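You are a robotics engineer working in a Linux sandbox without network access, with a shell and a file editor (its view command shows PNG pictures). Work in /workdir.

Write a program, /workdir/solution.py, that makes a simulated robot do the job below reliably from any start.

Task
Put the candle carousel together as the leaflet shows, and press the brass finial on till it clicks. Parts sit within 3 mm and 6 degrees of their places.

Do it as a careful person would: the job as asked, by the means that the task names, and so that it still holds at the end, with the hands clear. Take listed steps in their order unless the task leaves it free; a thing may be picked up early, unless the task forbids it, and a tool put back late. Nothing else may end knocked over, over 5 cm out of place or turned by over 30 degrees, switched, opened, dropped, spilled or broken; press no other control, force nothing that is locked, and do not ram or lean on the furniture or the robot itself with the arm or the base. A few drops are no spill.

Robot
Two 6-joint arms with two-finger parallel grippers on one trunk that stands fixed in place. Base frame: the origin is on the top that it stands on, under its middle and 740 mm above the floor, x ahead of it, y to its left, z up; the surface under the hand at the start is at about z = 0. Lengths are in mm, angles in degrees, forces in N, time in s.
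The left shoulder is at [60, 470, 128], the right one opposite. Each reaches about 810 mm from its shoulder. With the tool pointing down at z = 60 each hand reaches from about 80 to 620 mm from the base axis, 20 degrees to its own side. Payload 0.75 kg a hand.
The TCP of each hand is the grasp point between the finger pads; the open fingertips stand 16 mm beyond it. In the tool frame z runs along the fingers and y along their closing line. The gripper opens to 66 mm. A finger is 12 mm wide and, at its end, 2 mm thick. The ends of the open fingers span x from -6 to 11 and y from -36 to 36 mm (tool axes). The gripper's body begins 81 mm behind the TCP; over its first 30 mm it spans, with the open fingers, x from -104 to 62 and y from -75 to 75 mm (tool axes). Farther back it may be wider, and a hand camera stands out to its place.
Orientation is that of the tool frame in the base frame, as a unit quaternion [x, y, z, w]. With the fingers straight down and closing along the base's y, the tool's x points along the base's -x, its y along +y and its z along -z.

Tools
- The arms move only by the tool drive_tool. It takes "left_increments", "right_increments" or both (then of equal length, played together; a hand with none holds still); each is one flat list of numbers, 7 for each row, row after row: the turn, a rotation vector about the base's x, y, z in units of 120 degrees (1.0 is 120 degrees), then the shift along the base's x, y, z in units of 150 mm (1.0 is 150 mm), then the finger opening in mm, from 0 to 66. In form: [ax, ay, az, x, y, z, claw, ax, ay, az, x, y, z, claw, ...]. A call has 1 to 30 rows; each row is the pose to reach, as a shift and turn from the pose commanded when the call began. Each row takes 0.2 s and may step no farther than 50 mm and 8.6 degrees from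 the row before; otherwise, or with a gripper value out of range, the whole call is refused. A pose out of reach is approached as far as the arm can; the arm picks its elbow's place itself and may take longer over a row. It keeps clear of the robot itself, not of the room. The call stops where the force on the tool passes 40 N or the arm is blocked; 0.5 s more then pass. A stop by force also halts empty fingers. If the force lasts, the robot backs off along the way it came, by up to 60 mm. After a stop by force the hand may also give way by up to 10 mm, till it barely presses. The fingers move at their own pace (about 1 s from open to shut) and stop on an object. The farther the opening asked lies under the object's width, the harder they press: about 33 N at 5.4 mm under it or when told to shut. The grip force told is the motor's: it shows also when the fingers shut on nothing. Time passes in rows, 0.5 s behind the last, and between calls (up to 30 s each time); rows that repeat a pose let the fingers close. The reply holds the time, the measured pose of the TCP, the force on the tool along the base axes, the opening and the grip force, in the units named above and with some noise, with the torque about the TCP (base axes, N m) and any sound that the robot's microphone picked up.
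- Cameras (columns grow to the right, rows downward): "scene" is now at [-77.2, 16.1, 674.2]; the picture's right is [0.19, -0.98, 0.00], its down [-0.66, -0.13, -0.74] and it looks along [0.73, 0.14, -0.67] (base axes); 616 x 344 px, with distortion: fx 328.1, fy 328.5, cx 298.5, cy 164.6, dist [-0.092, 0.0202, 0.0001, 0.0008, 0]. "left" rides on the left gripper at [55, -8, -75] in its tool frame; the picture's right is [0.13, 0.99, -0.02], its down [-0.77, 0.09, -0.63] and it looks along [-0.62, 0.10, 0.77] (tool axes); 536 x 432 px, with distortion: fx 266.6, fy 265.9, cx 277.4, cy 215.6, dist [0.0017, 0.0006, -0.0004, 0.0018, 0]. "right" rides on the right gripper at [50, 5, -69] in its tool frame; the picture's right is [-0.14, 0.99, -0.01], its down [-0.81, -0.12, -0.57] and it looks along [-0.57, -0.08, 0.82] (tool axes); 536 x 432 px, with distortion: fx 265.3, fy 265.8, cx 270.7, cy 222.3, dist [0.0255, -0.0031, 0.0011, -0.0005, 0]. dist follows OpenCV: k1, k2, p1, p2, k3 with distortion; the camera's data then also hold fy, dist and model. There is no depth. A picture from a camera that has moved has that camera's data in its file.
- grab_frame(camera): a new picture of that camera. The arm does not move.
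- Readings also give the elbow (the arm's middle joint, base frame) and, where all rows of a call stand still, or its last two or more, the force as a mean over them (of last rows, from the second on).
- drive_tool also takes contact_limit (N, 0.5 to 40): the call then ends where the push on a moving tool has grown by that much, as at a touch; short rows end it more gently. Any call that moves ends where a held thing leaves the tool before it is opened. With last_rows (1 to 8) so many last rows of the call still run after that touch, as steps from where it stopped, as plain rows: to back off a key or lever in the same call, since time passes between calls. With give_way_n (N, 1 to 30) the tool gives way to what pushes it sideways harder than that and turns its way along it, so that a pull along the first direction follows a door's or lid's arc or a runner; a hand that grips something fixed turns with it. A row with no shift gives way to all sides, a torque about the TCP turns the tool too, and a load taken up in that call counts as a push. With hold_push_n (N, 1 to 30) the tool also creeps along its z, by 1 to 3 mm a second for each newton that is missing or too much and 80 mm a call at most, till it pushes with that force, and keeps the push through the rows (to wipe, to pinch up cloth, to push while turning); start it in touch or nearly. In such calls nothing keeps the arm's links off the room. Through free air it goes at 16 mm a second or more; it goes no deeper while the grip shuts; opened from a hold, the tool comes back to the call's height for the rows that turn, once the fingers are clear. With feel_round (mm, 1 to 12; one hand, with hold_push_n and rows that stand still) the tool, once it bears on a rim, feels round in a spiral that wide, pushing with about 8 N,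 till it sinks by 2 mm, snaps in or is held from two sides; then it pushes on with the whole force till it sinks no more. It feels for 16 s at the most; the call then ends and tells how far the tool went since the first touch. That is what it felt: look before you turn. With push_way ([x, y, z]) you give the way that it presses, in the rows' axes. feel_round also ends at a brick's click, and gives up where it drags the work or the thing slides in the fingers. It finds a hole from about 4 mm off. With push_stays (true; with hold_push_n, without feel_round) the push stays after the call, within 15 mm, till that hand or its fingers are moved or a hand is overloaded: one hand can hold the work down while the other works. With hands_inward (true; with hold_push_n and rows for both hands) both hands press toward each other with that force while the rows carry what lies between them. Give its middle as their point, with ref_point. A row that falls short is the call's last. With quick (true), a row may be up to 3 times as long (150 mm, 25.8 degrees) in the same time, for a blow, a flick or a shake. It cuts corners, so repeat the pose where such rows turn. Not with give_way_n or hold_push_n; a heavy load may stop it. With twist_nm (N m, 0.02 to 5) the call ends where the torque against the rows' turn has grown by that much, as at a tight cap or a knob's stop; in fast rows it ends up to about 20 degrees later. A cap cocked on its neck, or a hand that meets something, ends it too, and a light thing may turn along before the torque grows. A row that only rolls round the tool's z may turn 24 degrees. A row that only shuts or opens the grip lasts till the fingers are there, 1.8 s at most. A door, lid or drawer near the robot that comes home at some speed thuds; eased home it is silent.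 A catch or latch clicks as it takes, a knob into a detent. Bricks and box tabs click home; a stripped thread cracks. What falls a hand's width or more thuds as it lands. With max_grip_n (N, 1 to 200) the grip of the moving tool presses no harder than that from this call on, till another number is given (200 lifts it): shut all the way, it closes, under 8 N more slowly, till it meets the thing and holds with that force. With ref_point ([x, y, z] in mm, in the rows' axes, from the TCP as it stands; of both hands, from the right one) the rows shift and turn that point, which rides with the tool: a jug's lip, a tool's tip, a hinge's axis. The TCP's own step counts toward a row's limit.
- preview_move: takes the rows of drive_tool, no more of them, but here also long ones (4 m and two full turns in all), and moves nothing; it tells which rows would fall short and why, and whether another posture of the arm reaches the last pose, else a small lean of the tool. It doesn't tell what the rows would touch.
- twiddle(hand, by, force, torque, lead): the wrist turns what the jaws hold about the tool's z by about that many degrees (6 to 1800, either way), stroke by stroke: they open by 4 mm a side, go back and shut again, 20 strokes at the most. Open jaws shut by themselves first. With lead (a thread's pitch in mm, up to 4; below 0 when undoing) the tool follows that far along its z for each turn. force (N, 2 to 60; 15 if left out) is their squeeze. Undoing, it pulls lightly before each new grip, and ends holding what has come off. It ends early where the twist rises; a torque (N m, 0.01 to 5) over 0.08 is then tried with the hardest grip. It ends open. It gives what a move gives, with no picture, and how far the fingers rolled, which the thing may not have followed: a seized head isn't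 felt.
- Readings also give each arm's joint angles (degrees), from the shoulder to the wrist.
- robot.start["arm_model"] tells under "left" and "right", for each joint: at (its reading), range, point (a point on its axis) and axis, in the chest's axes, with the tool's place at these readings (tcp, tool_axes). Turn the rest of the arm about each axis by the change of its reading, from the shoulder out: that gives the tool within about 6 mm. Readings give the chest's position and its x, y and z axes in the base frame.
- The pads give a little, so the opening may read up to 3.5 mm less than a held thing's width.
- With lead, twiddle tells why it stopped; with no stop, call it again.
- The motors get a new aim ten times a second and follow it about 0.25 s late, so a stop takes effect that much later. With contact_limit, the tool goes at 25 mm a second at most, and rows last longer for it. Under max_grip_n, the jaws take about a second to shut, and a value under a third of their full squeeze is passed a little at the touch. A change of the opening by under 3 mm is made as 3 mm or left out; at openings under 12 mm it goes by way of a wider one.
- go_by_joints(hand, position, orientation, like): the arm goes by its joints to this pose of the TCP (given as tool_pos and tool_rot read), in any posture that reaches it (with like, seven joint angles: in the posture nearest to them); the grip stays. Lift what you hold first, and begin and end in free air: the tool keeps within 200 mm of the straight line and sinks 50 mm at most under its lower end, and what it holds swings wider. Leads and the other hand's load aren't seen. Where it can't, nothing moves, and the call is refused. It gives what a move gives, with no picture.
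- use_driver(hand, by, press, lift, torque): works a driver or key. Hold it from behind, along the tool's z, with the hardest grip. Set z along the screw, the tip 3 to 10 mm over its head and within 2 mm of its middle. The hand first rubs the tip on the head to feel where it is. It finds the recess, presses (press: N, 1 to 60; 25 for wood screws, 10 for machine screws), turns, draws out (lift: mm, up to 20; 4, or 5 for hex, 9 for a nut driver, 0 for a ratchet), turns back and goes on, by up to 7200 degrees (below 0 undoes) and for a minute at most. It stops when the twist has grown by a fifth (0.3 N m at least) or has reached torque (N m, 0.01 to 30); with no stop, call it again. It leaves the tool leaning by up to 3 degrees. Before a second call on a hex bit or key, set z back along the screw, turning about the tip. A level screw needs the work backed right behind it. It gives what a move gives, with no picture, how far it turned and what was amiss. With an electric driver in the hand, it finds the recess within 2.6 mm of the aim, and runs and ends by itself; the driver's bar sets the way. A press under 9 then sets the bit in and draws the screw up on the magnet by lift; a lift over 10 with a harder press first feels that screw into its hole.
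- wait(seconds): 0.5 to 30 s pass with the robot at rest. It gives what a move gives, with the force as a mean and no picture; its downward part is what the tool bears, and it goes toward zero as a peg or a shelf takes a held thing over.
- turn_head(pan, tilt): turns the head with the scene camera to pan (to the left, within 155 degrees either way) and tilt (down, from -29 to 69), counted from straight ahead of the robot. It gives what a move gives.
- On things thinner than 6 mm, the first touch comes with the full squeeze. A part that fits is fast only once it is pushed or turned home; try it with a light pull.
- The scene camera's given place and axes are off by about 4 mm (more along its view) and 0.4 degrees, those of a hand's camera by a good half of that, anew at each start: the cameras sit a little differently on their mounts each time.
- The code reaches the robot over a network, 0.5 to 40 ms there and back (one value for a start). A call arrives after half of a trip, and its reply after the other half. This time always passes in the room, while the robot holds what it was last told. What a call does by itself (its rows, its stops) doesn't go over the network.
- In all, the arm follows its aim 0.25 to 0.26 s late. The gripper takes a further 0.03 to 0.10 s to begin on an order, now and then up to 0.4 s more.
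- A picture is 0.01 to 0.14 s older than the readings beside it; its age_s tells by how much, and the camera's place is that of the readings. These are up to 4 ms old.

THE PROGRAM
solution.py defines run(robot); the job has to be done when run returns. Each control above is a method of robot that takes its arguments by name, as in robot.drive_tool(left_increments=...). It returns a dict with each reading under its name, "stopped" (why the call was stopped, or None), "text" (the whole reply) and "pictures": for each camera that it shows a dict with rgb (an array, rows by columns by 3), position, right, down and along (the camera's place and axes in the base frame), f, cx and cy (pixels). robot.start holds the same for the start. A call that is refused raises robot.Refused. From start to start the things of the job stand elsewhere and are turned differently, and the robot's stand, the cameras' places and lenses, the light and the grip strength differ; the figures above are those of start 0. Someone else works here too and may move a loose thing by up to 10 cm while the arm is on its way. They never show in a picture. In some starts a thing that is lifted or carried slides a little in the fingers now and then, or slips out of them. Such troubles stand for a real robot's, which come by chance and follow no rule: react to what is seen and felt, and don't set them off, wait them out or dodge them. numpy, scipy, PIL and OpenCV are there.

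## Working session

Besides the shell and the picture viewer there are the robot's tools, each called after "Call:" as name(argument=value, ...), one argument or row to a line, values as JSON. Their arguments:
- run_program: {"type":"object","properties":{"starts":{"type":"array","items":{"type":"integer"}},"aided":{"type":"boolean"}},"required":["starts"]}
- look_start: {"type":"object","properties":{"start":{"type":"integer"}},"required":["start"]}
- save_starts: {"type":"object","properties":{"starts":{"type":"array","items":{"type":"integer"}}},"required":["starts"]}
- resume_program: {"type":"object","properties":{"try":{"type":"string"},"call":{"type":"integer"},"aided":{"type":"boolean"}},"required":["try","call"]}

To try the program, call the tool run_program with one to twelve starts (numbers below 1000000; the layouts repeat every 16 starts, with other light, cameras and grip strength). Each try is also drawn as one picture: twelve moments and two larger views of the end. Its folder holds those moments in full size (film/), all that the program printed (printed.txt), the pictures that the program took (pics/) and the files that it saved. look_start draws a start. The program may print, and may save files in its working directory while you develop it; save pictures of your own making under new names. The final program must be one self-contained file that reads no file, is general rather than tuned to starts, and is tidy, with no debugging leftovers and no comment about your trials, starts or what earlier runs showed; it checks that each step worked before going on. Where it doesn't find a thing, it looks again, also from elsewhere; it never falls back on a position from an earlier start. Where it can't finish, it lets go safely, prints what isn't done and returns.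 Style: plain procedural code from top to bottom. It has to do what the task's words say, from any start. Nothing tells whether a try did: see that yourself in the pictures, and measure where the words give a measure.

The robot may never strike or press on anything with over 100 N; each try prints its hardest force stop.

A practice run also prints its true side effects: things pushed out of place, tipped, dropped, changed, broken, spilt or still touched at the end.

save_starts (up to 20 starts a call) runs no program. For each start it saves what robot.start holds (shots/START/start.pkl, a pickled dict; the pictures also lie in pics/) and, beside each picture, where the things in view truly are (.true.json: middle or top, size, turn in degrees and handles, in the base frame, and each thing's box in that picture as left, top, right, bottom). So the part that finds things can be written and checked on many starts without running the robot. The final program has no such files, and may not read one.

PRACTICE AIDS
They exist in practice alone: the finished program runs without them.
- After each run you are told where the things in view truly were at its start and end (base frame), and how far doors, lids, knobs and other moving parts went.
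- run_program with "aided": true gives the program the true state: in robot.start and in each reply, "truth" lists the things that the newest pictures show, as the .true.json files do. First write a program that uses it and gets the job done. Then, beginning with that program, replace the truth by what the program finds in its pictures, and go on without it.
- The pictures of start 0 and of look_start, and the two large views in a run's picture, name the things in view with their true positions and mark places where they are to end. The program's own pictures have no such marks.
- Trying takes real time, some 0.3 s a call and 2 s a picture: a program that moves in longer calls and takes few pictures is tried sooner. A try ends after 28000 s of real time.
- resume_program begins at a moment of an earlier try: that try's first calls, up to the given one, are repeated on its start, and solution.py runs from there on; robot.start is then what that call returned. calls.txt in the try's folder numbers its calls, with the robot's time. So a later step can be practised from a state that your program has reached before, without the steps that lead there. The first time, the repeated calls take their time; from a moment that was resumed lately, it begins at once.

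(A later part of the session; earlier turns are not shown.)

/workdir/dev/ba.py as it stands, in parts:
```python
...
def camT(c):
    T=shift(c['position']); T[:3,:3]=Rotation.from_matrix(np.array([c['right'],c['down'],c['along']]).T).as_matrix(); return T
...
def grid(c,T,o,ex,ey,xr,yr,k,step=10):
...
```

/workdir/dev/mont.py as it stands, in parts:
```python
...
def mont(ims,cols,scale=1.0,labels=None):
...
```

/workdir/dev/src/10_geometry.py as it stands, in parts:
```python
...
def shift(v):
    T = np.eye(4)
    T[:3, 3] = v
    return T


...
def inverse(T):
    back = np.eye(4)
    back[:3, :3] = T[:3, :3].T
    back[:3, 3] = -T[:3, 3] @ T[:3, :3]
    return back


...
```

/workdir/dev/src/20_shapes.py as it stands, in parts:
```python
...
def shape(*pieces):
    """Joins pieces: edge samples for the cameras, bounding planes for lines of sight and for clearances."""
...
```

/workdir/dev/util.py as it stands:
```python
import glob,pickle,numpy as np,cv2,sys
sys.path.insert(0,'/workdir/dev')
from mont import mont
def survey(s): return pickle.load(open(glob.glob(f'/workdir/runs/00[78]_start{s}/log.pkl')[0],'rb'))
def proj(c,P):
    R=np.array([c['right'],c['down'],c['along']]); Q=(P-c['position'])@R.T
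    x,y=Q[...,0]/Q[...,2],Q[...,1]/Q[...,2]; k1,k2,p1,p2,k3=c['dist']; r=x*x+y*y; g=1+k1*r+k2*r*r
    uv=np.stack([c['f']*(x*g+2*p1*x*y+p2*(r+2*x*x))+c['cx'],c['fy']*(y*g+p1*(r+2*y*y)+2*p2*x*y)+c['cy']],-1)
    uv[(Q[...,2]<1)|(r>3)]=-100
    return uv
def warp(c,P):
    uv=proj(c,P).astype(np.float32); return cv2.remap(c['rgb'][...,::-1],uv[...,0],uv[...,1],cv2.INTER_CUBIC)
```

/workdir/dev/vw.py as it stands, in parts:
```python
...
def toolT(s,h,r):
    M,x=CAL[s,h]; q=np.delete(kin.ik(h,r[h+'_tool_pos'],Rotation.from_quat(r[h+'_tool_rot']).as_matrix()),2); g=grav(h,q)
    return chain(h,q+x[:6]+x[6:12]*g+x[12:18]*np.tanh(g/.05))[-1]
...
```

```bash
cd /workdir; cat dev/vw.py dev/m_parts.py dev/m_trays.py dev/m_finger.py dev/cal2.py; ls runs runs/015_start0 runs/008_start3 | head -80
```

```text
from cal import *
import json
CAL,V=pickle.load(open('/workdir/tmp/views.pkl','rb')); VI={c['id']:c for c in V}
def toolT(s,h,r):
    M,x=CAL[s,h]; q=np.delete(kin.ik(h,r[h+'_tool_pos'],Rotation.from_quat(r[h+'_tool_rot']).as_matrix()),2); g=grav(h,q)
    return chain(h,q+x[:6]+x[6:12]*g+x[12:18]*np.tanh(g/.05))[-1]
def truth(s):
    out=[]
    for f in glob.glob(f'/workdir/shots/{s}/pics/*.true.json')+glob.glob(f'/workdir/shots/{s+16}/pics/*.true.json'):
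        for t in json.load(open(f))['things']:
            if not any(o['name']==t['name'] and norm(np.array(o['centre'])-t['centre'])<3 for o in out): out.append(t)
    return out
def rel(c,T):
    W=c['W'].copy(); W[:3,3]/=SC[c['s']]; return inverse(W)@T
for tag,d in (('p','013_start0'),('l','015_start0')):
    LL=[e for e in pickle.load(open(f'/workdir/runs/{d}/log.pkl','rb')) if e[2]]
    for i,e in enumerate(LL):
        c=e[2]; c.update(s=0,h=e[1],name=e[0],id=f'0{tag}{i}',r=e[3])
        if e[3][e[1]+'_finger_gap']>64: c['mask']=VI['0u1' if e[1]=='left' else '0u17']['mask']
        V.append(c); VI[c['id']]=c
def tr(s,n,i=0): return [t for t in truth(s) if t['name']==n][i]
def up(s,n,H,i=0): return truthT(tr(s,n,i),(0,0,H/2),SC[s])
from vw import *
import os
def prof(pts,fixed=()):
    par={}
    for i,(r,z) in enumerate(pts):
        if not isinstance(r,str): par[f'r{i}']=r
        if not isinstance(z,str): par[f'z{i}']=z
    def get(p):
        out=[]
        for i,(r,z) in enumerate(pts): out.append((out[-1][0] if r=='=' else p[f'r{i}'],out[-1][1] if z=='=' else p[f'z{i}']))
        return out
    return par,get
def heldT(c,extra):
    T=c['tools'][c['held'][0]]@c['held'][1]; T[:3,3]/=SC[0]; return T@extra
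M={}
def turned(name,pts,fixed,views,extra=lambda p:[],more={}):
    par,get=prof(pts); par.update(more); M[name]=(par,lambda p:shape(lathe(get(p),WOOD),*extra(p)),fixed,views,get)
E='='
turned('toad',[(3.2,0),(4,1),(E,10),(9.2,E),(E,13),(6.8,37),(13.8,E),(E,39),(12,44.5),(7.5,50),(2,53)],['z0','z10','z1'],[(i,up(0,'toadstool',53)) for i in ('0l0','0l0','0u1','0u2','0u3')])
turned('tree',[(3.2,0),(4,1),(E,10),(7.8,E),(E,13),(4.2,15),(E,18),(12.5,E),(E,20),(8.3,35),(9.8,E),(5.2,49),(6.6,E),(.6,70)],['z0','z13','z1'],[(i,up(0,'little fir tree',70)) for i in ('0l1','0l2','0u3','0u4','0u1')])
turned('candle',[(6,0),(7,1.2),(E,62),(4.2,70)],['z0','z1','r0'],[(i,up(0,'little candle',71)) for i in ('0l16','0l15')]+[(c['id'],heldT(c,shift(-Z*55))) for c in V if c['name'] in('candle own','candle show')])
turned('pillar',[(3.8,0),(4.6,1.2),(E,12),(8.6,E),(E,20),(6.3,23.5),(7.8,28),(6.6,34),(8.3,64),(6.6,94),(8,100),(6.2,105),(8.6,108),(E,117),(4.7,E),(E,127.5),(3.8,129)],['z0','z16'],[(i,up(0,'turned pillar',129)) for i in ('0l15','0l13','0u18')]+[('0u18',up(0,'turned pillar',129,k)) for k in (1,2)]+[(c['id'],heldT(c,shift(-Z*110))) for c in V if c['id'] in ('0p9','0p10','0p11','0p13')]+[('0l28',heldT(VI['0l28'],shift(-Z*45)))])
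turned('spindle',[(47,0),(E,12),(11,E),(E,23),(6,30),(4.7,E),(E,124),(3.3,E),(E,150.5),(2.2,152)],['z0','r0'],[(i,up(0,'spindle turntable',152)) for i in ('0l12','0l14','0u22','0u23','0u24')]+[(i,heldT(VI[i],shift(-Z*112)@turn(Z,94))) for i in ('0p2','0p3','0p4')],
   lambda p:[hole(p['h'],np.array([p['ha'],0,p['z1']])),hole(p['h2'],np.array([-p['hb'],p['hy'],p['z1']])),hole(p['hc'],Z*0,-Z)],dict(h=4.5,h2=4.5,ha=30,hb=30,hy=0,hc=4.5))
F=shift(np.array([546,456.3,9.5])/SC[0])@turn(Z,-128.6)@shift(X*26)@turn(Y,-88)
turned('finial',[(9.7,0),(E,9),(6,14.5),(9.8,19.5),(11.3,25),(9.7,31),(5.5,35.5),(1,37.3)],['z0','r7'],[(i,F) for i in ('0l3','0l4','0l5','0l6','0l7','0u5')],lambda p:[hole(p['h'],Z*0,-Z)],dict(h=3.5))
turned('hub',[(26.5,0),(E,16)],['z0','r0'],[(i,up(0,'vane hub',16)) for i in ('0l8','0l9','0u5')],lambda p:[hole(p['h'],Z*p['z1'])]+[square_hole(p['a'],turn(Z,60*k)@shift([p['R'],0,p['z1']])) for k in range(6)],dict(h=3.7,a=3.1,R=18))
def cross(p):
    g=Record(**p); o=[(g.L,-g.w+g.c),(g.L,g.w-g.c),(g.L-g.c,g.w),(g.c-g.L,g.w),(-g.L,g.w-g.c),(-g.L,g.c-g.w),(g.c-g.L,-g.w),(g.L-g.c,-g.w)]
    return shape(*[prism(o,0,g.t,RED,turn(Z,a)) for a in (45,135)],hole(g.h0,Z*g.t),*[hole(g.h,d*g.R+Z*g.t) for d in spokes(4,.5)])
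M['cross']=(dict(L=79,w=11,c=2.5,t=8,h0=6,h=5.5,R=66.66),cross,['R'],[(i,up(0,'top cross',8)) for i in ('0u20','0u21','0u23','0u24','0l14','0l12')],None)
def vane(p):
    g=Record(**p); half=[(p[f'x{i}'],p[f'w{i}']) for i in (0,2,3,4,5)]
    return shape(box((g.a0,g.a1),(-g.w,g.w),(0,g.h),WOOD),box((-g.p,g.p),(-g.p,g.p),(-g.pl,0),WOOD),prism([(x,-w) for x,w in half]+half[::-1],-g.t,g.t,WOOD,shift([0,g.by,g.bz])@turn(X,g.roll)))
VP=dict(a0=-6.5,a1=53,w=5.6,h=12,p=2.7,pl=13,t=1.4,by=0,bz=6.3,roll=float(os.environ.get('RO',28)),x0=52.5,w0=6,x2=72,w2=22.3,x3=82,w3=24,x4=94,w4=21.5,x5=98.6,w5=14.4)
def rack(i): t=tr(0,'carousel vane',i); return truthT(t,(45.7,0,3.5),SC[0])
LO=shift(np.array([632,100,0])/SC[0])@turn(Z,-136)@shift([-45.7,0,13])@turn(Y,8)@turn(X,-22)
M['vane']=(VP,vane,['x3','x4','x0'],[(i,heldT(VI[i],turn(Z,177)@shift([-27,0,-20]))) for i in ('0l18','0l20','0l22','0l26','0l17','0l25')]+[(i,rack(1)) for i in ('0u6','0u7','0u8','0u9')]+[(i,LO) for i in ('0l10','0l11')],None)
if __name__=='__main__':
    ims=[]
    for name in sys.argv[1:]:
        par,mk,fixed,views,get=M[name]; sh=mk(par); obs=[]
        for i,T in views:
            c=VI[i]; T=rel(c,T); S=prior(T,2.5,.3,1.5,2.5 if 'held' in c or name in('finial','vane') else 1); T1,q,n=fit(c,sh,T,S); obs.append(dict(c=c,T=T1,T0=T,S=S))
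        for L in (4,3,3,2,2,2): r,sd=shape_step(mk,par,obs,[k for k in par if k not in fixed],L,.5)
        sh=mk(par); print(name,round(r,2),[(round(float(a),2),round(float(b),2)) for a,b in get(par)] if get else '',end=' '); show({k:v for k,v in par.items() if not get or k[0] not in 'rz'})
        for o in obs[:12 if name=='vane' else 3]: ims.append(overlay(o['c'],[(sh,o['T'],())],270))
        pickle.dump((par,[(o['c']['id'],o['T0'],o['T']) for o in obs]),open(f'/workdir/tmp/m_{name}.pkl','wb'))
    cv2.imwrite('/workdir/tmp/a.png',mont(ims,6))
from m_parts import *
def frame(g):
    x,y=(g.xa,g.xb),(g.ya,g.yb)
    return [box(x,y,(0,g.fl),WOOD),box((g.xa,g.xa+g.rw),y,(g.fl,g.rh),WOOD),box((g.xb-g.rw,g.xb),y,(g.fl,g.rh),WOOD),box(x,(g.ya,g.ya+g.rw),(g.fl,g.rh),WOOD),box(x,(g.yb-g.rw,g.yb),(g.fl,g.rh),WOOD)]
def right(p):
    g=Record(**p)
    return shape(*frame(g),box((-g.pw,g.pw),(-g.pe,180+g.pe),(g.fl,g.ph),WOOD),box((65-g.cw,65+g.cw),(-g.ce,180+g.ce),(g.fl,g.ch),WOOD),*[box((g.ra,g.rb),(y-g.w,y+g.w),(g.fl,g.h),WOOD) for y in (g.r1,g.r2)])
def left(p):
    g=Record(**p); P=frame(g)
    for x in (0,g.row):
        P+=[box((x-g.pw,x+g.pw),(-g.pe,g.pe),(g.fl,g.ph),WOOD),box((x+g.sa,x+g.sb),(-g.pe,g.pe),(g.fl,g.sh),WOOD)]
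    P+=[hole(g.vh,np.array([g.row,-g.sp,g.ph]))]
    for x in (g.b1,g.b2): P+=[box((x-g.bw,x+g.bw),(g.by-g.bw,g.by+g.bw),(g.fl,g.bh),WOOD),hole(g.br,np.array([x,g.by,g.bh]))]
    return shape(*P)
def stand(p):
    g=Record(**p); B=turn(Y,-g.lean)
    return shape(box((-g.d,0),(-g.w,g.w),(0,2),WHITE),box((-3,0),(-g.w,g.w),(2,g.L),WHITE,B),*[prism([(-g.gd,2),(-4,2),(-4-g.gh*np.tan(g.lean*DEG),g.gh)],-1,1,WHITE,shift(Y*y)@turn(X,90)) for y in (-g.gy,g.gy)])
def part(n): return M[n][1](pickle.load(open(f'/workdir/tmp/m_{n}.pkl','rb'))[0])
if __name__=='__main__':
    ims=[]; SH={n:part(n) for n in ('pillar','candle','cross','spindle','vane')}
    for name in sys.argv[1:]:
        obs=[]
        if name=='right':
            mk=right; par=dict(xa=-35,xb=265,ya=-34,yb=214,fl=8,rw=4,rh=13,pw=12,pe=24,ph=21,cw=12,ce=24,ch=20,ra=130,rb=250,w=4,h=18,r1=122,r2=182); fixed=['fl']
            loose=[('pillar',shift([0,60*k,9])) for k in range(4)]+[('candle',shift([65,60*k,8])) for k in range(4)]+[('spindle',shift([190,22,8])),('cross',shift([190,152,18]))]
            for s in (0,14,15):
                T=truthT(tr(s,'turned pillar'),(0,0,73.5),SC[s])@turn(Z,-90)
                obs+=[(c,T,1) for c in V if c['s']==s and (c['name']=='right' or c['id'] in('0u17','0u18','0u19','0u21','0u23','0l15','0l16'))]
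        if name=='left':
            mk=left; par=dict(xa=-126,xb=169,ya=-84,yb=172,fl=8,rw=4,rh=13,row=143,pw=10,pe=82,ph=26,sa=-48,sb=-40,sh=26,vh=3,sp=62,b1=-90,b2=-26,bw=12,by=137,bh=20,br=4.5); fixed=['fl']
            loose=[('vane',shift([x,y,26])@turn(Z,180)) for x in (0,143) for y in (-62,0,62) if (x,y)!=(143,-62)]
            for s in (0,14):
                T=truthT(tr(s,'carousel vane',1),(46.5,0,2.5),SC[s])@turn(Z,180)@shift(-Z*26)
                obs+=[(c,T,1) for c in V if c['s']==s and (c['name']=='left' or c['id'] in('0u5','0u6','0u7','0u8','0u9'))]
        if name=='stand':
            mk=stand; par=dict(d=185,w=206.5,L=300,lean=30,gd=180,gh=205,gy=124.5); fixed=['lean']; loose=[]
            for s in range(16):
                c=survey(s)['log'][0][2]; c.update(W=camT(c),s=s,id=str(s)); b=tr(s,'carousel base'); SC0=SC[s]
                obs.append((c,shift([b['centre'][0]-58-105*SC0,b['centre'][1],b['foot_top_z'][0]]),15))
            SC[:]=1
        sh=mk(par); O=[]
        for c,T,u in obs:
            W0=T; T=rel(c,T); S=prior(T,3,.4,np.array([u,u,.3]),np.array([.1,.1,.5 if u==1 else 3])); occ=[(SH[n],T@P) for n,P in loose]; T1,q,n=fit(c,sh,T,S,occ)
            O.append(dict(c=c,T=T1,T0=T,W0=W0,S=S,occ=[(SH[n],T1@P) for n,P in loose]))
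        for L in (5,4,3,3,2,2,2): r,sd=shape_step(mk,par,O,[k for k in par if k not in fixed],L,2)
        print(name,round(r,2)); show(par,sd); sh=mk(par)
        if name=='stand':
            for o in O: print(o['c']['s'],untwist(inverse(o['T0'])@o['T'])*[1,1,1,57,57,57],round(fit(o['c'],sh,o['T'],o['S'],co=False)[1],2))
        for o in O[1::len(O)//4][:4]: ims.append(overlay(o['c'],[(sh,o['T'],o['occ'])],400))
        pickle.dump(par,open(f'/workdir/tmp/m_{name}.pkl','wb'))
    cv2.imwrite('/workdir/tmp/b.png',mont(ims,4))
from vw import *
def mk(p,sg):
    g=Record(**p)
    def ring(x0,x1,x2,x3,y0,y1,z):
        r=[(x0,y0*sg,z),(x1,y0*sg,z),(x3,y1*sg,z),(x2,y1*sg,z)]; return r if sg>0 else r[::-1]
    sh=shape(loft(ring(g.r0,g.r1,g.r0+g.d0,g.r1-g.d1,g.ry,g.ry+g.rt,-40),ring(g.t0,g.t1,g.t0+g.d0*g.tt/g.rt,g.t1-g.d1*g.tt/g.rt,g.ty,g.ty+g.tt,g.tz),GREY))
    k=sh.point[:,2]>-33.3
    for f in 'point along first second outward kind colour'.split(): setattr(sh,f,getattr(sh,f)[k])
    sh.kind[:]=0
    return sh
if __name__=='__main__':
  ims=[]
  for sg in (1,-1):
    par=dict(r0=-21,r1=25,d0=0,d1=0,ry=0,rt=24,t0=-1,t1=6,ty=0,tt=2,tz=16); obs=[]
    for c in V:
        if c['name']=='gap' or c['id'][-3:] in ('c10','c50','s11') or c['id'][-2:]=='s5':
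            if c['r'][c['h']+'_finger_gap']<10: continue
            T=inverse(c['W'])@c['tool']@shift(Y*sg*c['r'][c['h']+'_finger_gap']/2)
        elif c['name']=='grip': T=inverse(c['W'])@toolT(c['s'],'left',c['r'])@shift(Y*sg*33)
        else: continue
        c.pop('mask',0); obs.append(dict(c=c,T=T,T0=T,S=prior(T,.4,.05,.05,.05)))
    for L in (10,8,6,4,4,3,3,2,2):
        r,sd=shape_step(lambda p:mk(p,sg),par,obs,list(par),L); print(round(r,2),end=' ')
    show(par,sd); sh=mk(par,sg)
    for o in obs[1::9][:5]: ims.append(overlay(o['c'],[(sh,o['T'],())],320))
    print([(o['c']['id'],o['c']['r'][o['c']['h']+'_finger_gap'],untwist(inverse(o['T0'])@o['T'])[:3].round(1).tolist()) for o in obs if o['c']['name']=='gap'][:9])
  cv2.imwrite('/workdir/tmp/a.png',mont(ims,5))
from cal import *
import json
CAL={}
for s in (0,14,15):
    for h in ('left','right'):
        O=[o for o in obs if o['s']==s and o['h']==h and o['q']>.45]
        for o in O:
            r=o['r']; Tt=shift(r[h+'_tool_pos']); Tt[:3,:3]=Rotation.from_quat(r[h+'_tool_rot']).as_matrix(); o['Tt']=Tt
        M=twist(np.mean([untwist(inverse(o['Tt'])@camT(o['c'])) for o in O],0))
        for o in O:
            Tt=camT(o['c'])@inverse(M); o['qq']=np.delete(kin.ik(h,Tt[:3,3],Tt[:3,:3]),2); o['g']=grav(h,o['qq'])
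        B0=camU(O[0]['c'],SC[s])@O[0]['T0']; B0[:3,3]*=SC[s]; B0[2,3]+=2.8
        def res(x,raw=False):
            out=[]
            for o in O:
                dq=x[:6]+x[6:12]*o['g']+x[12:18]*np.tanh(o['g']/.05)
                T=o['T'].copy(); T[:3,3]*=SC[s]*(1+x[36]/100)
                Mm=M@twist(x[24:30]*[1,1,1,DEG,DEG,DEG])
                e=untwist(inverse(chain(h,o['qq']+dq)[-1])@B0@twist(x[30:36]*[1,1,1,DEG,DEG,DEG])@inverse(T)@inverse(Mm)); out.append(e*[1,1,1,1/DEG,1/DEG,1/DEG])
            if raw: return np.array(out)
            return np.r_[(np.array(out)/[.5,.5,.5,.2,.2,.2]).ravel(),x/np.r_[[3]*6,[.5]*6,[.3]*6,[1]*6,[2.5]*3,[.3]*3,.4,.4,.4,.01,.01,.4,.2]]
        x=np.zeros(37)
        for it in range(3):
            r=res(x); J=np.array([(res(x+e*1e-3)-r)*1e3 for e in np.eye(37)]).T; w=np.ones(len(r))
            for k in range(8):
                d=-np.linalg.solve(J.T@(J*w[:,None]),J.T@(w*r)); w=1/(1+((r+J@d)/.7)**2); w[-37:]=1
            x=x+d
        CAL[s,h]=(M,x); print(s,h,x[:6],x[6:12],x[12:18],x[24:30])
def fix(s,h,c):
    M,x=CAL[s,h]; Tt=camT(c)@inverse(M); q=np.delete(kin.ik(h,Tt[:3,3],Tt[:3,:3]),2); g=grav(h,q)
    Tt=chain(h,q+x[:6]+x[6:12]*g+x[12:18]*np.tanh(g/.05))[-1]
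    return Tt@M@twist(x[24:30]*[1,1,1,DEG,DEG,DEG]),Tt
V=[]
for s in (0,14,15):
    logs=[('s',survey(s)['log']),('c',pickle.load(open(f'/workdir/runs/009_start{s}/log.pkl','rb')))]
    if s==0: logs.append(('u',pickle.load(open('/workdir/runs/005_start0/log.pkl','rb'))))
    for tag,L in logs:
        if isinstance(L,dict): L=L['log']
        L=[e for e in L if e[2] is not None]
        try: fingermasks(L)
        except Exception as ex: print('mask',ex)
        for i,e in enumerate(L):
            if e[1]=='scene' or e[0]=='step': continue
            c=lite(e[2]); c['W'],c['tool']=fix(s,e[1],c); c.update(s=s,h=e[1],name=e[0],id=f'{s}{tag}{i}',r={k:v for k,v in e[3].items() if k!='pictures'} if len(e)>3 else None); V.append(c)
pickle.dump((CAL,V),open('/workdir/tmp/views.pkl','wb')); print(len(V))
print(json.load(open('/workdir/shots/0/pics/000_scene.true.json')))
runs:
002_start1
003_start0
004_start0
005_start0
007_start1
007_start2
007_start3
007_start4
007_start5
007_start6
007_start7
007_start8
008_start0
008_start10
008_start11
008_start12
008_start13
008_start14
008_start15
008_start9
009_start0
009_start14
009_start15
010_start0
010_start14
011_start0
012_start0
013_start0
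014_start0
015_start0

runs/015_start0:
calls.txt
film
film.png
log.pkl
log.txt
pics
printed.txt
solution.pyls: cannot access 'runs/008_start3': No such file or directory
```

View /workdir/start0/pics/000_scene.png

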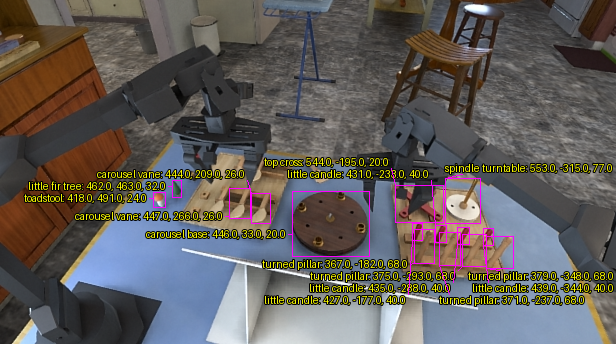

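```bash
cd /workdir && cat dev/mont.py && cat > tmp/v.py <<'E'
import sys; sys.path.insert(0,'dev')
from util import *
L=survey(3)['log']
print([(i,e[0],e[1]) for i,e in enumerate(L)])
ims=[]
for i in (0,3,5,7,8,10,11,13,15):
    im=L[i][2]['rgb'][...,::-1]
    if L[i][1]!='scene': im=im[::-1,::-1]
    ims.append(cv2.resize(np.ascontiguousarray(im),(536,int(536*im.shape[0]/im.shape[1]))))
cv2.imwrite('tmp/a.png',mont(ims,3))
print({k:v for k,v in L[3][2].items() if k!='rgb'})
E
python tmp/v.py
```

```text
import sys,cv2,numpy as np
def mont(ims,cols,scale=1.0,labels=None):
    out=[]
    H=max(i.shape[0] for i in ims);W=max(i.shape[1] for i in ims)
    for k,i in enumerate(ims):
        if i.ndim==2: i=cv2.cvtColor(i,cv2.COLOR_GRAY2BGR)
        c=np.zeros((H,W,3),np.uint8);c[:i.shape[0],:i.shape[1]]=i
        c=cv2.resize(c,None,fx=scale,fy=scale,interpolation=cv2.INTER_CUBIC if scale>1 else cv2.INTER_AREA)
        if labels: cv2.putText(c,str(labels[k]),(3,14),0,0.5,(0,255,255),1)
        out.append(c)
    while len(out)%cols: out.append(np.zeros_like(out[0]))
    return np.vstack([np.hstack(out[r:r+cols]) for r in range(0,len(out),cols)])
if __name__=='__main__':
    o,cols,s=sys.argv[1],int(sys.argv[2]),float(sys.argv[3])
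    fs=sys.argv[4:]
    cv2.imwrite(o,mont([cv2.imread(f) for f in fs],cols,s,[f[-28:] for f in fs]))
[(0, 'scene', 'scene'), (1, 'scene', 'scene'), (2, 'scene', 'scene'), (3, 'left', 'left'), (4, 'left', 'left'), (5, 'left', 'left'), (6, 'left', 'left'), (7, 'left', 'left'), (8, 'base', 'left'), (9, 'base', 'left'), (10, 'leaf', 'left'), (11, 'right', 'right'), (12, 'right', 'right'), (13, 'right', 'right'), (14, 'right', 'right'), (15, 'base', 'right'), (16, 'base', 'right'), (17, 'leaf', 'right')]
{'position': array([269.9, 427.8, 239.9]), 'right': array([0.2003, 0.9783, 0.0529]), 'down': array([ 0.6398, -0.1715,  0.7492]), 'along': array([ 0.742 , -0.1162, -0.6603]), 'f': 311.1, 'cx': 261.6, 'cy': 203.0, 'fy': 310.9, 'dist': array([ 0.0471,  0.0062, -0.0009, -0.0002,  0.    ]), 'model': 'radial', 'age_s': 0.039}
```

View /workdir/tmp/a.png

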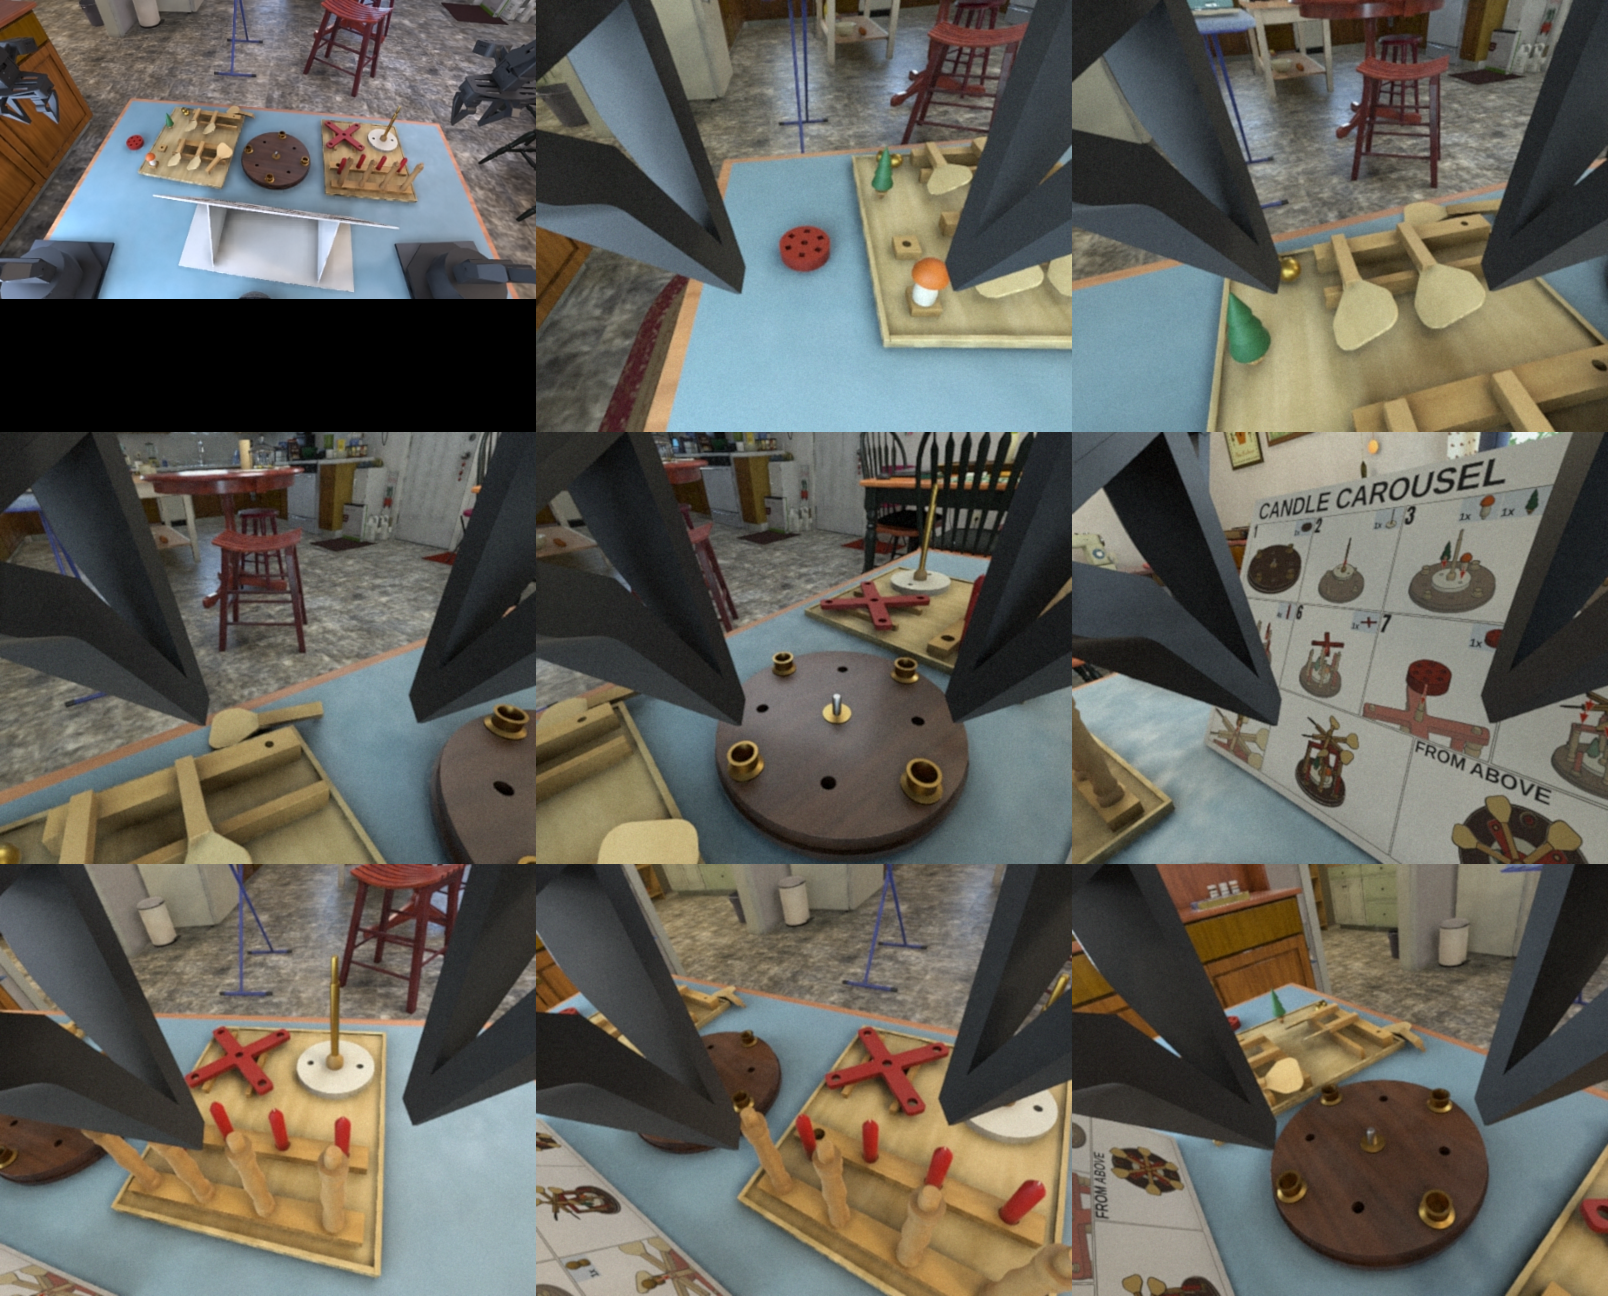

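```bash
cd /workdir
cat > tmp/v.py <<'E'
import sys; sys.path.insert(0,'dev')
from vw import *
G=[c for c in V if c['name']=='grip']
print([(c['id'],c['h']) for c in G])
print([(c['id'],c['h'],c['name']) for c in V if c['id'][:2] in('0p','0l')])
ims=[np.ascontiguousarray(np.clip((c['rgb'][::-1,::-1,::-1]/255.)**.6*255,0,255).astype(np.uint8)) for c in G[:3]+[VI[i] for i in ('0p4','0p11','0l20')]]
cv2.imwrite('tmp/a.png',mont(ims,3))
E
python tmp/v.py
```

```text
[('0c67', 'right'), ('0c68', 'right'), ('0c69', 'right'), ('0c70', 'right'), ('0c71', 'right'), ('0c72', 'right'), ('0c73', 'right'), ('14c67', 'right'), ('14c68', 'right'), ('14c69', 'right'), ('14c70', 'right'), ('14c71', 'right'), ('14c72', 'right'), ('14c73', 'right'), ('15c67', 'right'), ('15c68', 'right'), ('15c69', 'right'), ('15c70', 'right'), ('15c71', 'right'), ('15c72', 'right'), ('15c73', 'right')]
[('0p0', 'right', 'spindle pre'), ('0p1', 'right', 'spindle own'), ('0p2', 'left', 'spindle show'), ('0p3', 'left', 'spindle show'), ('0p4', 'left', 'spindle above'), ('0p5', 'right', 'spindle above'), ('0p6', 'left', 'spindle in'), ('0p7', 'left', 'spindle done'), ('0p8', 'right', 'pillar pre'), ('0p9', 'right', 'pillar own'), ('0p10', 'left', 'pillar show'), ('0p11', 'left', 'pillar show'), ('0p12', 'left', 'pillar above'), ('0p13', 'right', 'pillar above'), ('0p14', 'left', 'pillar in'), ('0p15', 'left', 'pillar done'), ('0p16', 'right', 'candle pre'), ('0p17', 'right', 'candle own'), ('0p18', 'left', 'candle show'), ('0p19', 'left', 'candle show'), ('0p20', 'left', 'candle above'), ('0p21', 'right', 'candle above'), ('0p22', 'left', 'candle in'), ('0p23', 'left', 'candle done'), ('0l0', 'left', 'toad'), ('0l1', 'left', 'tree'), ('0l2', 'left', 'tree'), ('0l3', 'left', 'finial'), ('0l4', 'left', 'finial'),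 ('0l5', 'left', 'finial'), ('0l6', 'left', 'finial'), ('0l7', 'left', 'finial'), ('0l8', 'left', 'hub'), ('0l9', 'left', 'hub'), ('0l10', 'left', 'loose'), ('0l11', 'left', 'loose'), ('0l12', 'right', 'spindle'), ('0l13', 'right', 'pillar'), ('0l14', 'right', 'spindle'), ('0l15', 'right', 'pillar'), ('0l16', 'right', 'candle'), ('0l17', 'left', 'vane own'), ('0l18', 'right', 'vane show'), ('0l19', 'left', 'vane own'), ('0l20', 'right', 'vane show'), ('0l21', 'left', 'vane own'), ('0l22', 'right', 'vane show'), ('0l23', 'left', 'vane own'), ('0l24', 'right', 'vane show'), ('0l25', 'left', 'vane own'), ('0l26', 'right', 'vane show'), ('0l27', 'left', 'vane own'), ('0l28', 'right', 'pillar own')]
```

View /workdir/tmp/a.png

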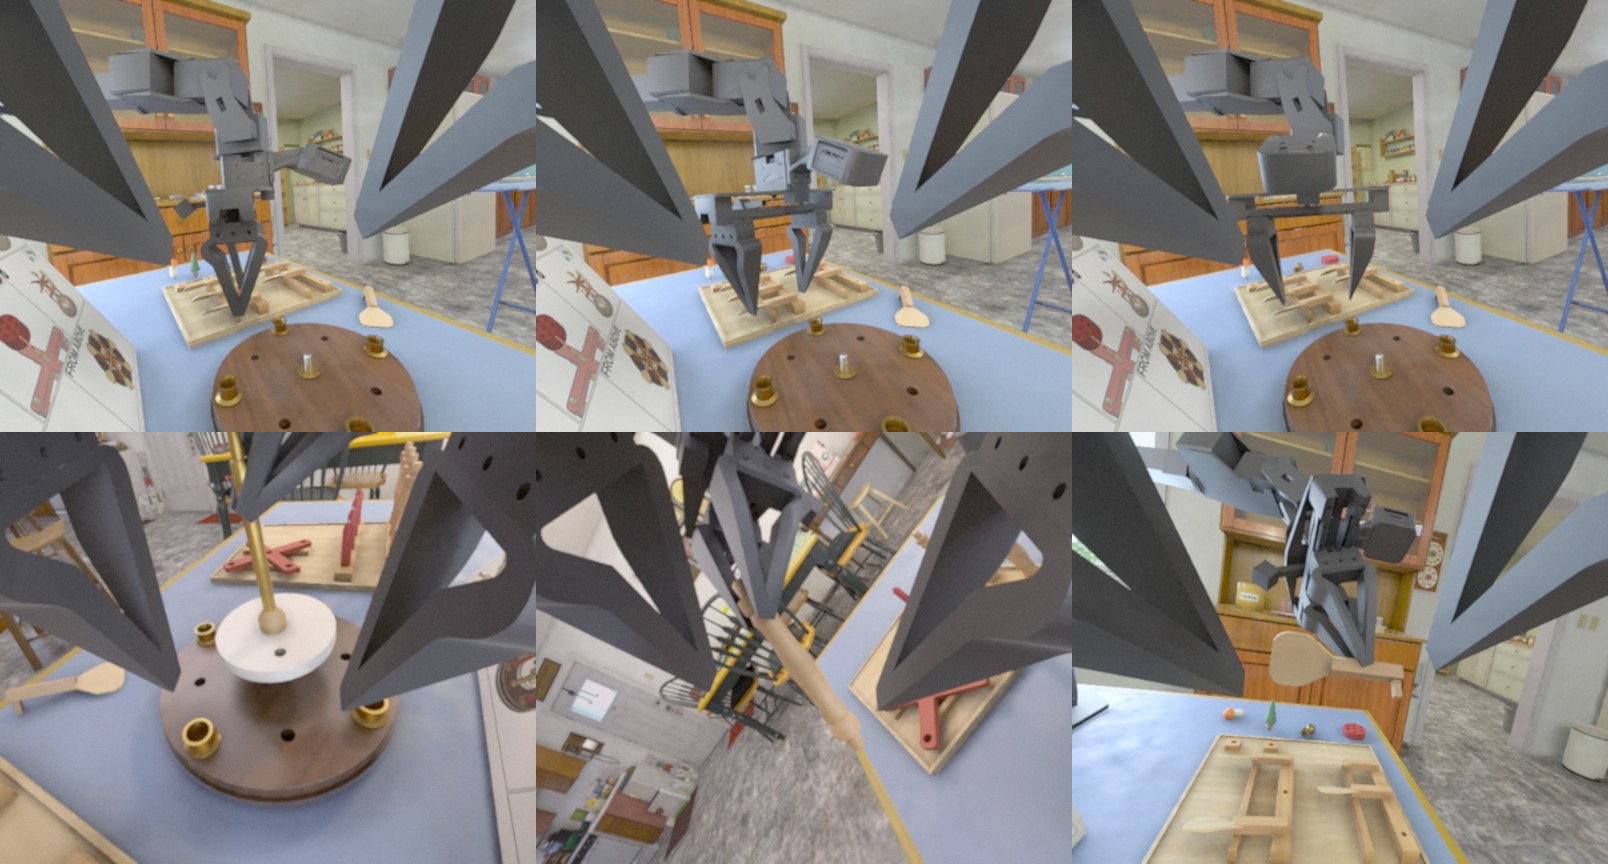

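```bash
cd /workdir && cat > tmp/v.py <<'E'
import sys; sys.path.insert(0,'dev')
from vw import *
ims=[]
for i,pl in (('0c67',0),('0c69',1),('15c67',0),('15c69',1)):
    c=VI[i]; T=inverse(c['W'])@toolT(c['s'],'left',c['r']); e=inverse(T)[:3,3]; print(e)
    c=dict(c); c['rgb']=np.clip((c['rgb']/255.)**.6*255,0,255).astype(np.uint8)
    if pl==0: ims.append(grid(c,T,(0,np.sign(e[1])*38,0),X,Z,(-50,50),(-110,30),4))
    else: ims.append(grid(c,T,(0,0,0),Y,Z,(-10,90),(-110,30),4))
cv2.imwrite('tmp/a.png',mont(ims,4))
for s in range(16):
    st=survey(s)['start']
    for h in ('left','right'):
        T=shift(st[h+'_tool_pos']); T[:3,:3]=Rotation.from_quat(st[h+'_tool_rot']).as_matrix(); c=st['pictures'][h]; M=inverse(T)@camT(c)
        if s<6: print(s,h,M[:3,3].round(),M[:3,2].round(2),c['f'],c['rgb'].shape)
    if s<6: c=st['pictures']['scene']; print(c['position'],c['f'],c['rgb'].shape,st['head pan, tilt'])
E
python tmp/v.py
```

```text
[ -20.03 -268.75  -91.21]
[-267.39   15.58  -91.76]
[  -6.46 -282.31  -83.45]
[-280.95    7.17  -86.74]
0 left [ 55.  -8. -76.] [-0.63  0.1   0.77] 266.6 (432, 536, 3)
0 right [ 50.   4. -69.] [-0.57 -0.08  0.82] 265.3 (432, 536, 3)
[-77.2  16.1 674.2] 328.1 (344, 616, 3) [11.0, 42.2]
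1 left [ 52.   1. -75.] [-0.56 -0.02  0.83] 321.7 (432, 536, 3)
1 right [ 48.   5. -72.] [-0.57 -0.01  0.82] 315.5 (432, 536, 3)
[-84.7  21.6 664. ] 256.1 (344, 616, 3) [16.0, 49.4]
2 left [ 56.  -4. -75.] [-0.53  0.03  0.85] 279.5 (432, 536, 3)
2 right [ 46.  -3. -70.] [-0.5  -0.07  0.86] 297.8 (432, 536, 3)
[-84.2 -16.6 662.9] 292.9 (344, 616, 3) [-12.3, 50.2]
3 left [ 54.   3. -73.] [-0.61  0.07  0.79] 311.1 (432, 536, 3)
3 right [ 44.   5. -70.] [-0.56  0.03  0.83] 295.1 (432, 536, 3)
[-85.5   1.4 658.8] 311.5 (344, 616, 3) [1.0, 53.3]
4 left [ 49.   1. -72.] [-0.52  0.08  0.85] 294.4 (432, 536, 3)
4 right [ 45.  -2. -71.] [-0.59  0.    0.81] 310.8 (432, 536, 3)
[-87.5  -8.7 656.9] 320.0 (344, 616, 3) [-6.8, 54.8]
5 left [ 53.   2. -73.] [-0.54  0.09  0.83] 302.8 (432, 536, 3)
5 right [ 51.   3. -75.] [-0.56 -0.02  0.83] 261.6 (432, 536, 3)
[-80.6 -14.1 667.5] 299.3 (344, 616, 3) [-10.1, 46.9]
```

View /workdir/tmp/a.png

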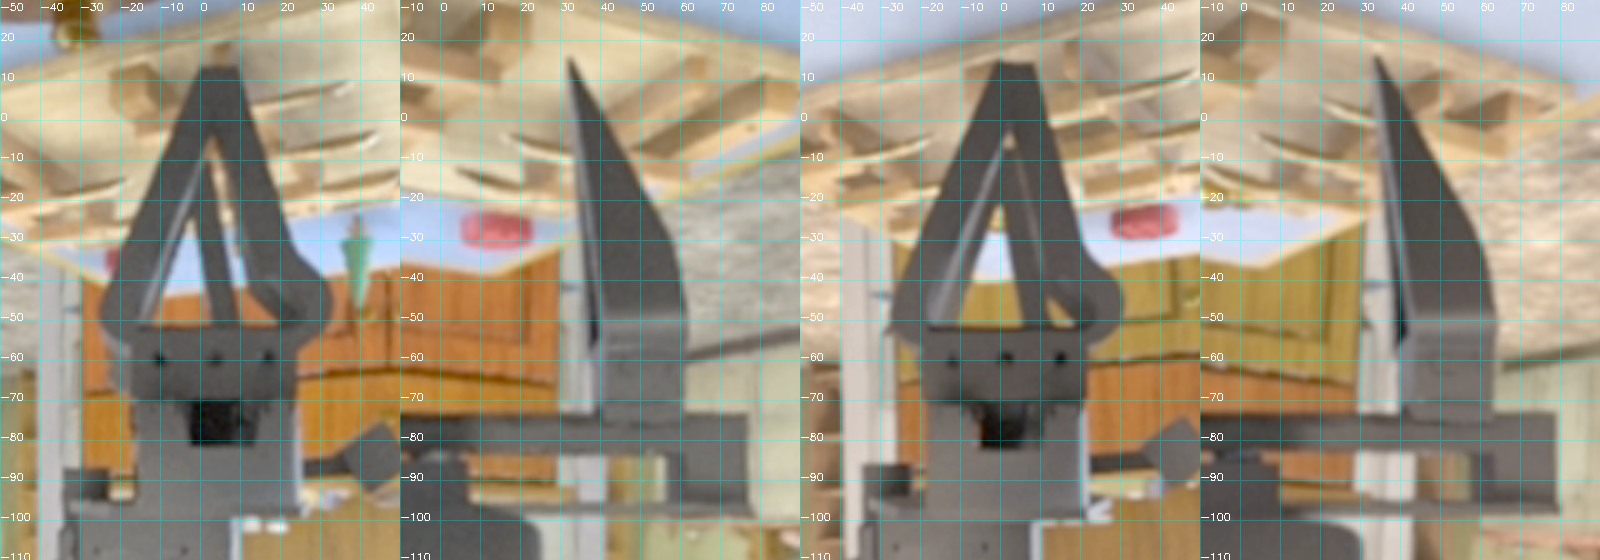

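```bash
cd /workdir
cat > tmp/v.py <<'E'
import sys; sys.path.insert(0,'dev')
from vw import *
print([(c['id'],c['name']) for c in V if c['id'][:2]=='0u'])
ims=[]
for s in (0,1,5,7,9,13):
    L=survey(s)['log']
    for i in (10,17): ims.append(np.ascontiguousarray(np.clip((L[i][2]['rgb'][::-1,::-1,::-1]/255.)**.7*255,0,255).astype(np.uint8)))
cv2.imwrite('tmp/a.png',mont(ims,4,.6))
E
python tmp/v.py; ls runs/004_start0/pics runs/003_start0/pics | head -40; ls tmp
```

```text
[('0u1', 'toad'), ('0u2', 'toad'), ('0u3', 'tree'), ('0u4', 'tree'), ('0u5', 'finial'), ('0u6', 'vane'), ('0u7', 'vane'), ('0u8', 'vane'), ('0u9', 'vane'), ('0u10', 'loose'), ('0u11', 'base'), ('0u12', 'base'), ('0u13', 'leaf'), ('0u14', 'leaf'), ('0u15', 'leaf'), ('0u16', 'leaf'), ('0u17', 'pillar'), ('0u18', 'pillar'), ('0u19', 'candle'), ('0u20', 'cross'), ('0u21', 'cross'), ('0u22', 'spindle'), ('0u23', 'spindle'), ('0u24', 'spindle'), ('0u25', 'base'), ('0u26', 'leaf'), ('0u27', 'leaf'), ('0u28', 'leaf'), ('0u29', 'leaf')]
runs/003_start0/pics:
000_left.json
000_left.png
000_right.json
000_right.png
000_scene.json
000_scene.png
005_right.json
005_right.png
007_right.json
007_right.png
009_right.json
009_right.png
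011_right.json
011_right.png
016_scene.json
016_scene.png

runs/004_start0/pics:
000_left.json
000_left.png
000_right.json
000_right.png
000_scene.json
000_scene.png
006_right.json
006_right.png
008_right.json
008_right.png
010_right.json
010_right.png
013_right.json
013_right.png
015_right.json
015_right.png
017_right.json
017_right.png
019_right.json
019_right.png
022_right.json
a.png
b.png
base.pkl
base2.pkl
c.png
e1.py
m_candle.pkl
m_cross.pkl
m_finial.pkl
m_hub.pkl
m_left.pkl
m_pillar.pkl
m_right.pkl
m_spindle.pkl
m_stand.pkl
m_toad.pkl
m_tree.pkl
m_vane.pkl
v.py
views.pkl
```

```bash
cd /workdir && cat > tmp/v.py <<'E'
import sys; sys.path.insert(0,'dev')
from vw import *
ims=[np.ascontiguousarray(np.clip((VI[i]['rgb'][::-1,::-1,::-1]/255.)**.8*255,0,255).astype(np.uint8)) for i in ('0u13','0u14','0u15','0u16','0u26','0u27','0u28','0u29')]
cv2.imwrite('tmp/a.png',mont(ims,4,.9))
E
python tmp/v.py
```

```text
(no output)
```

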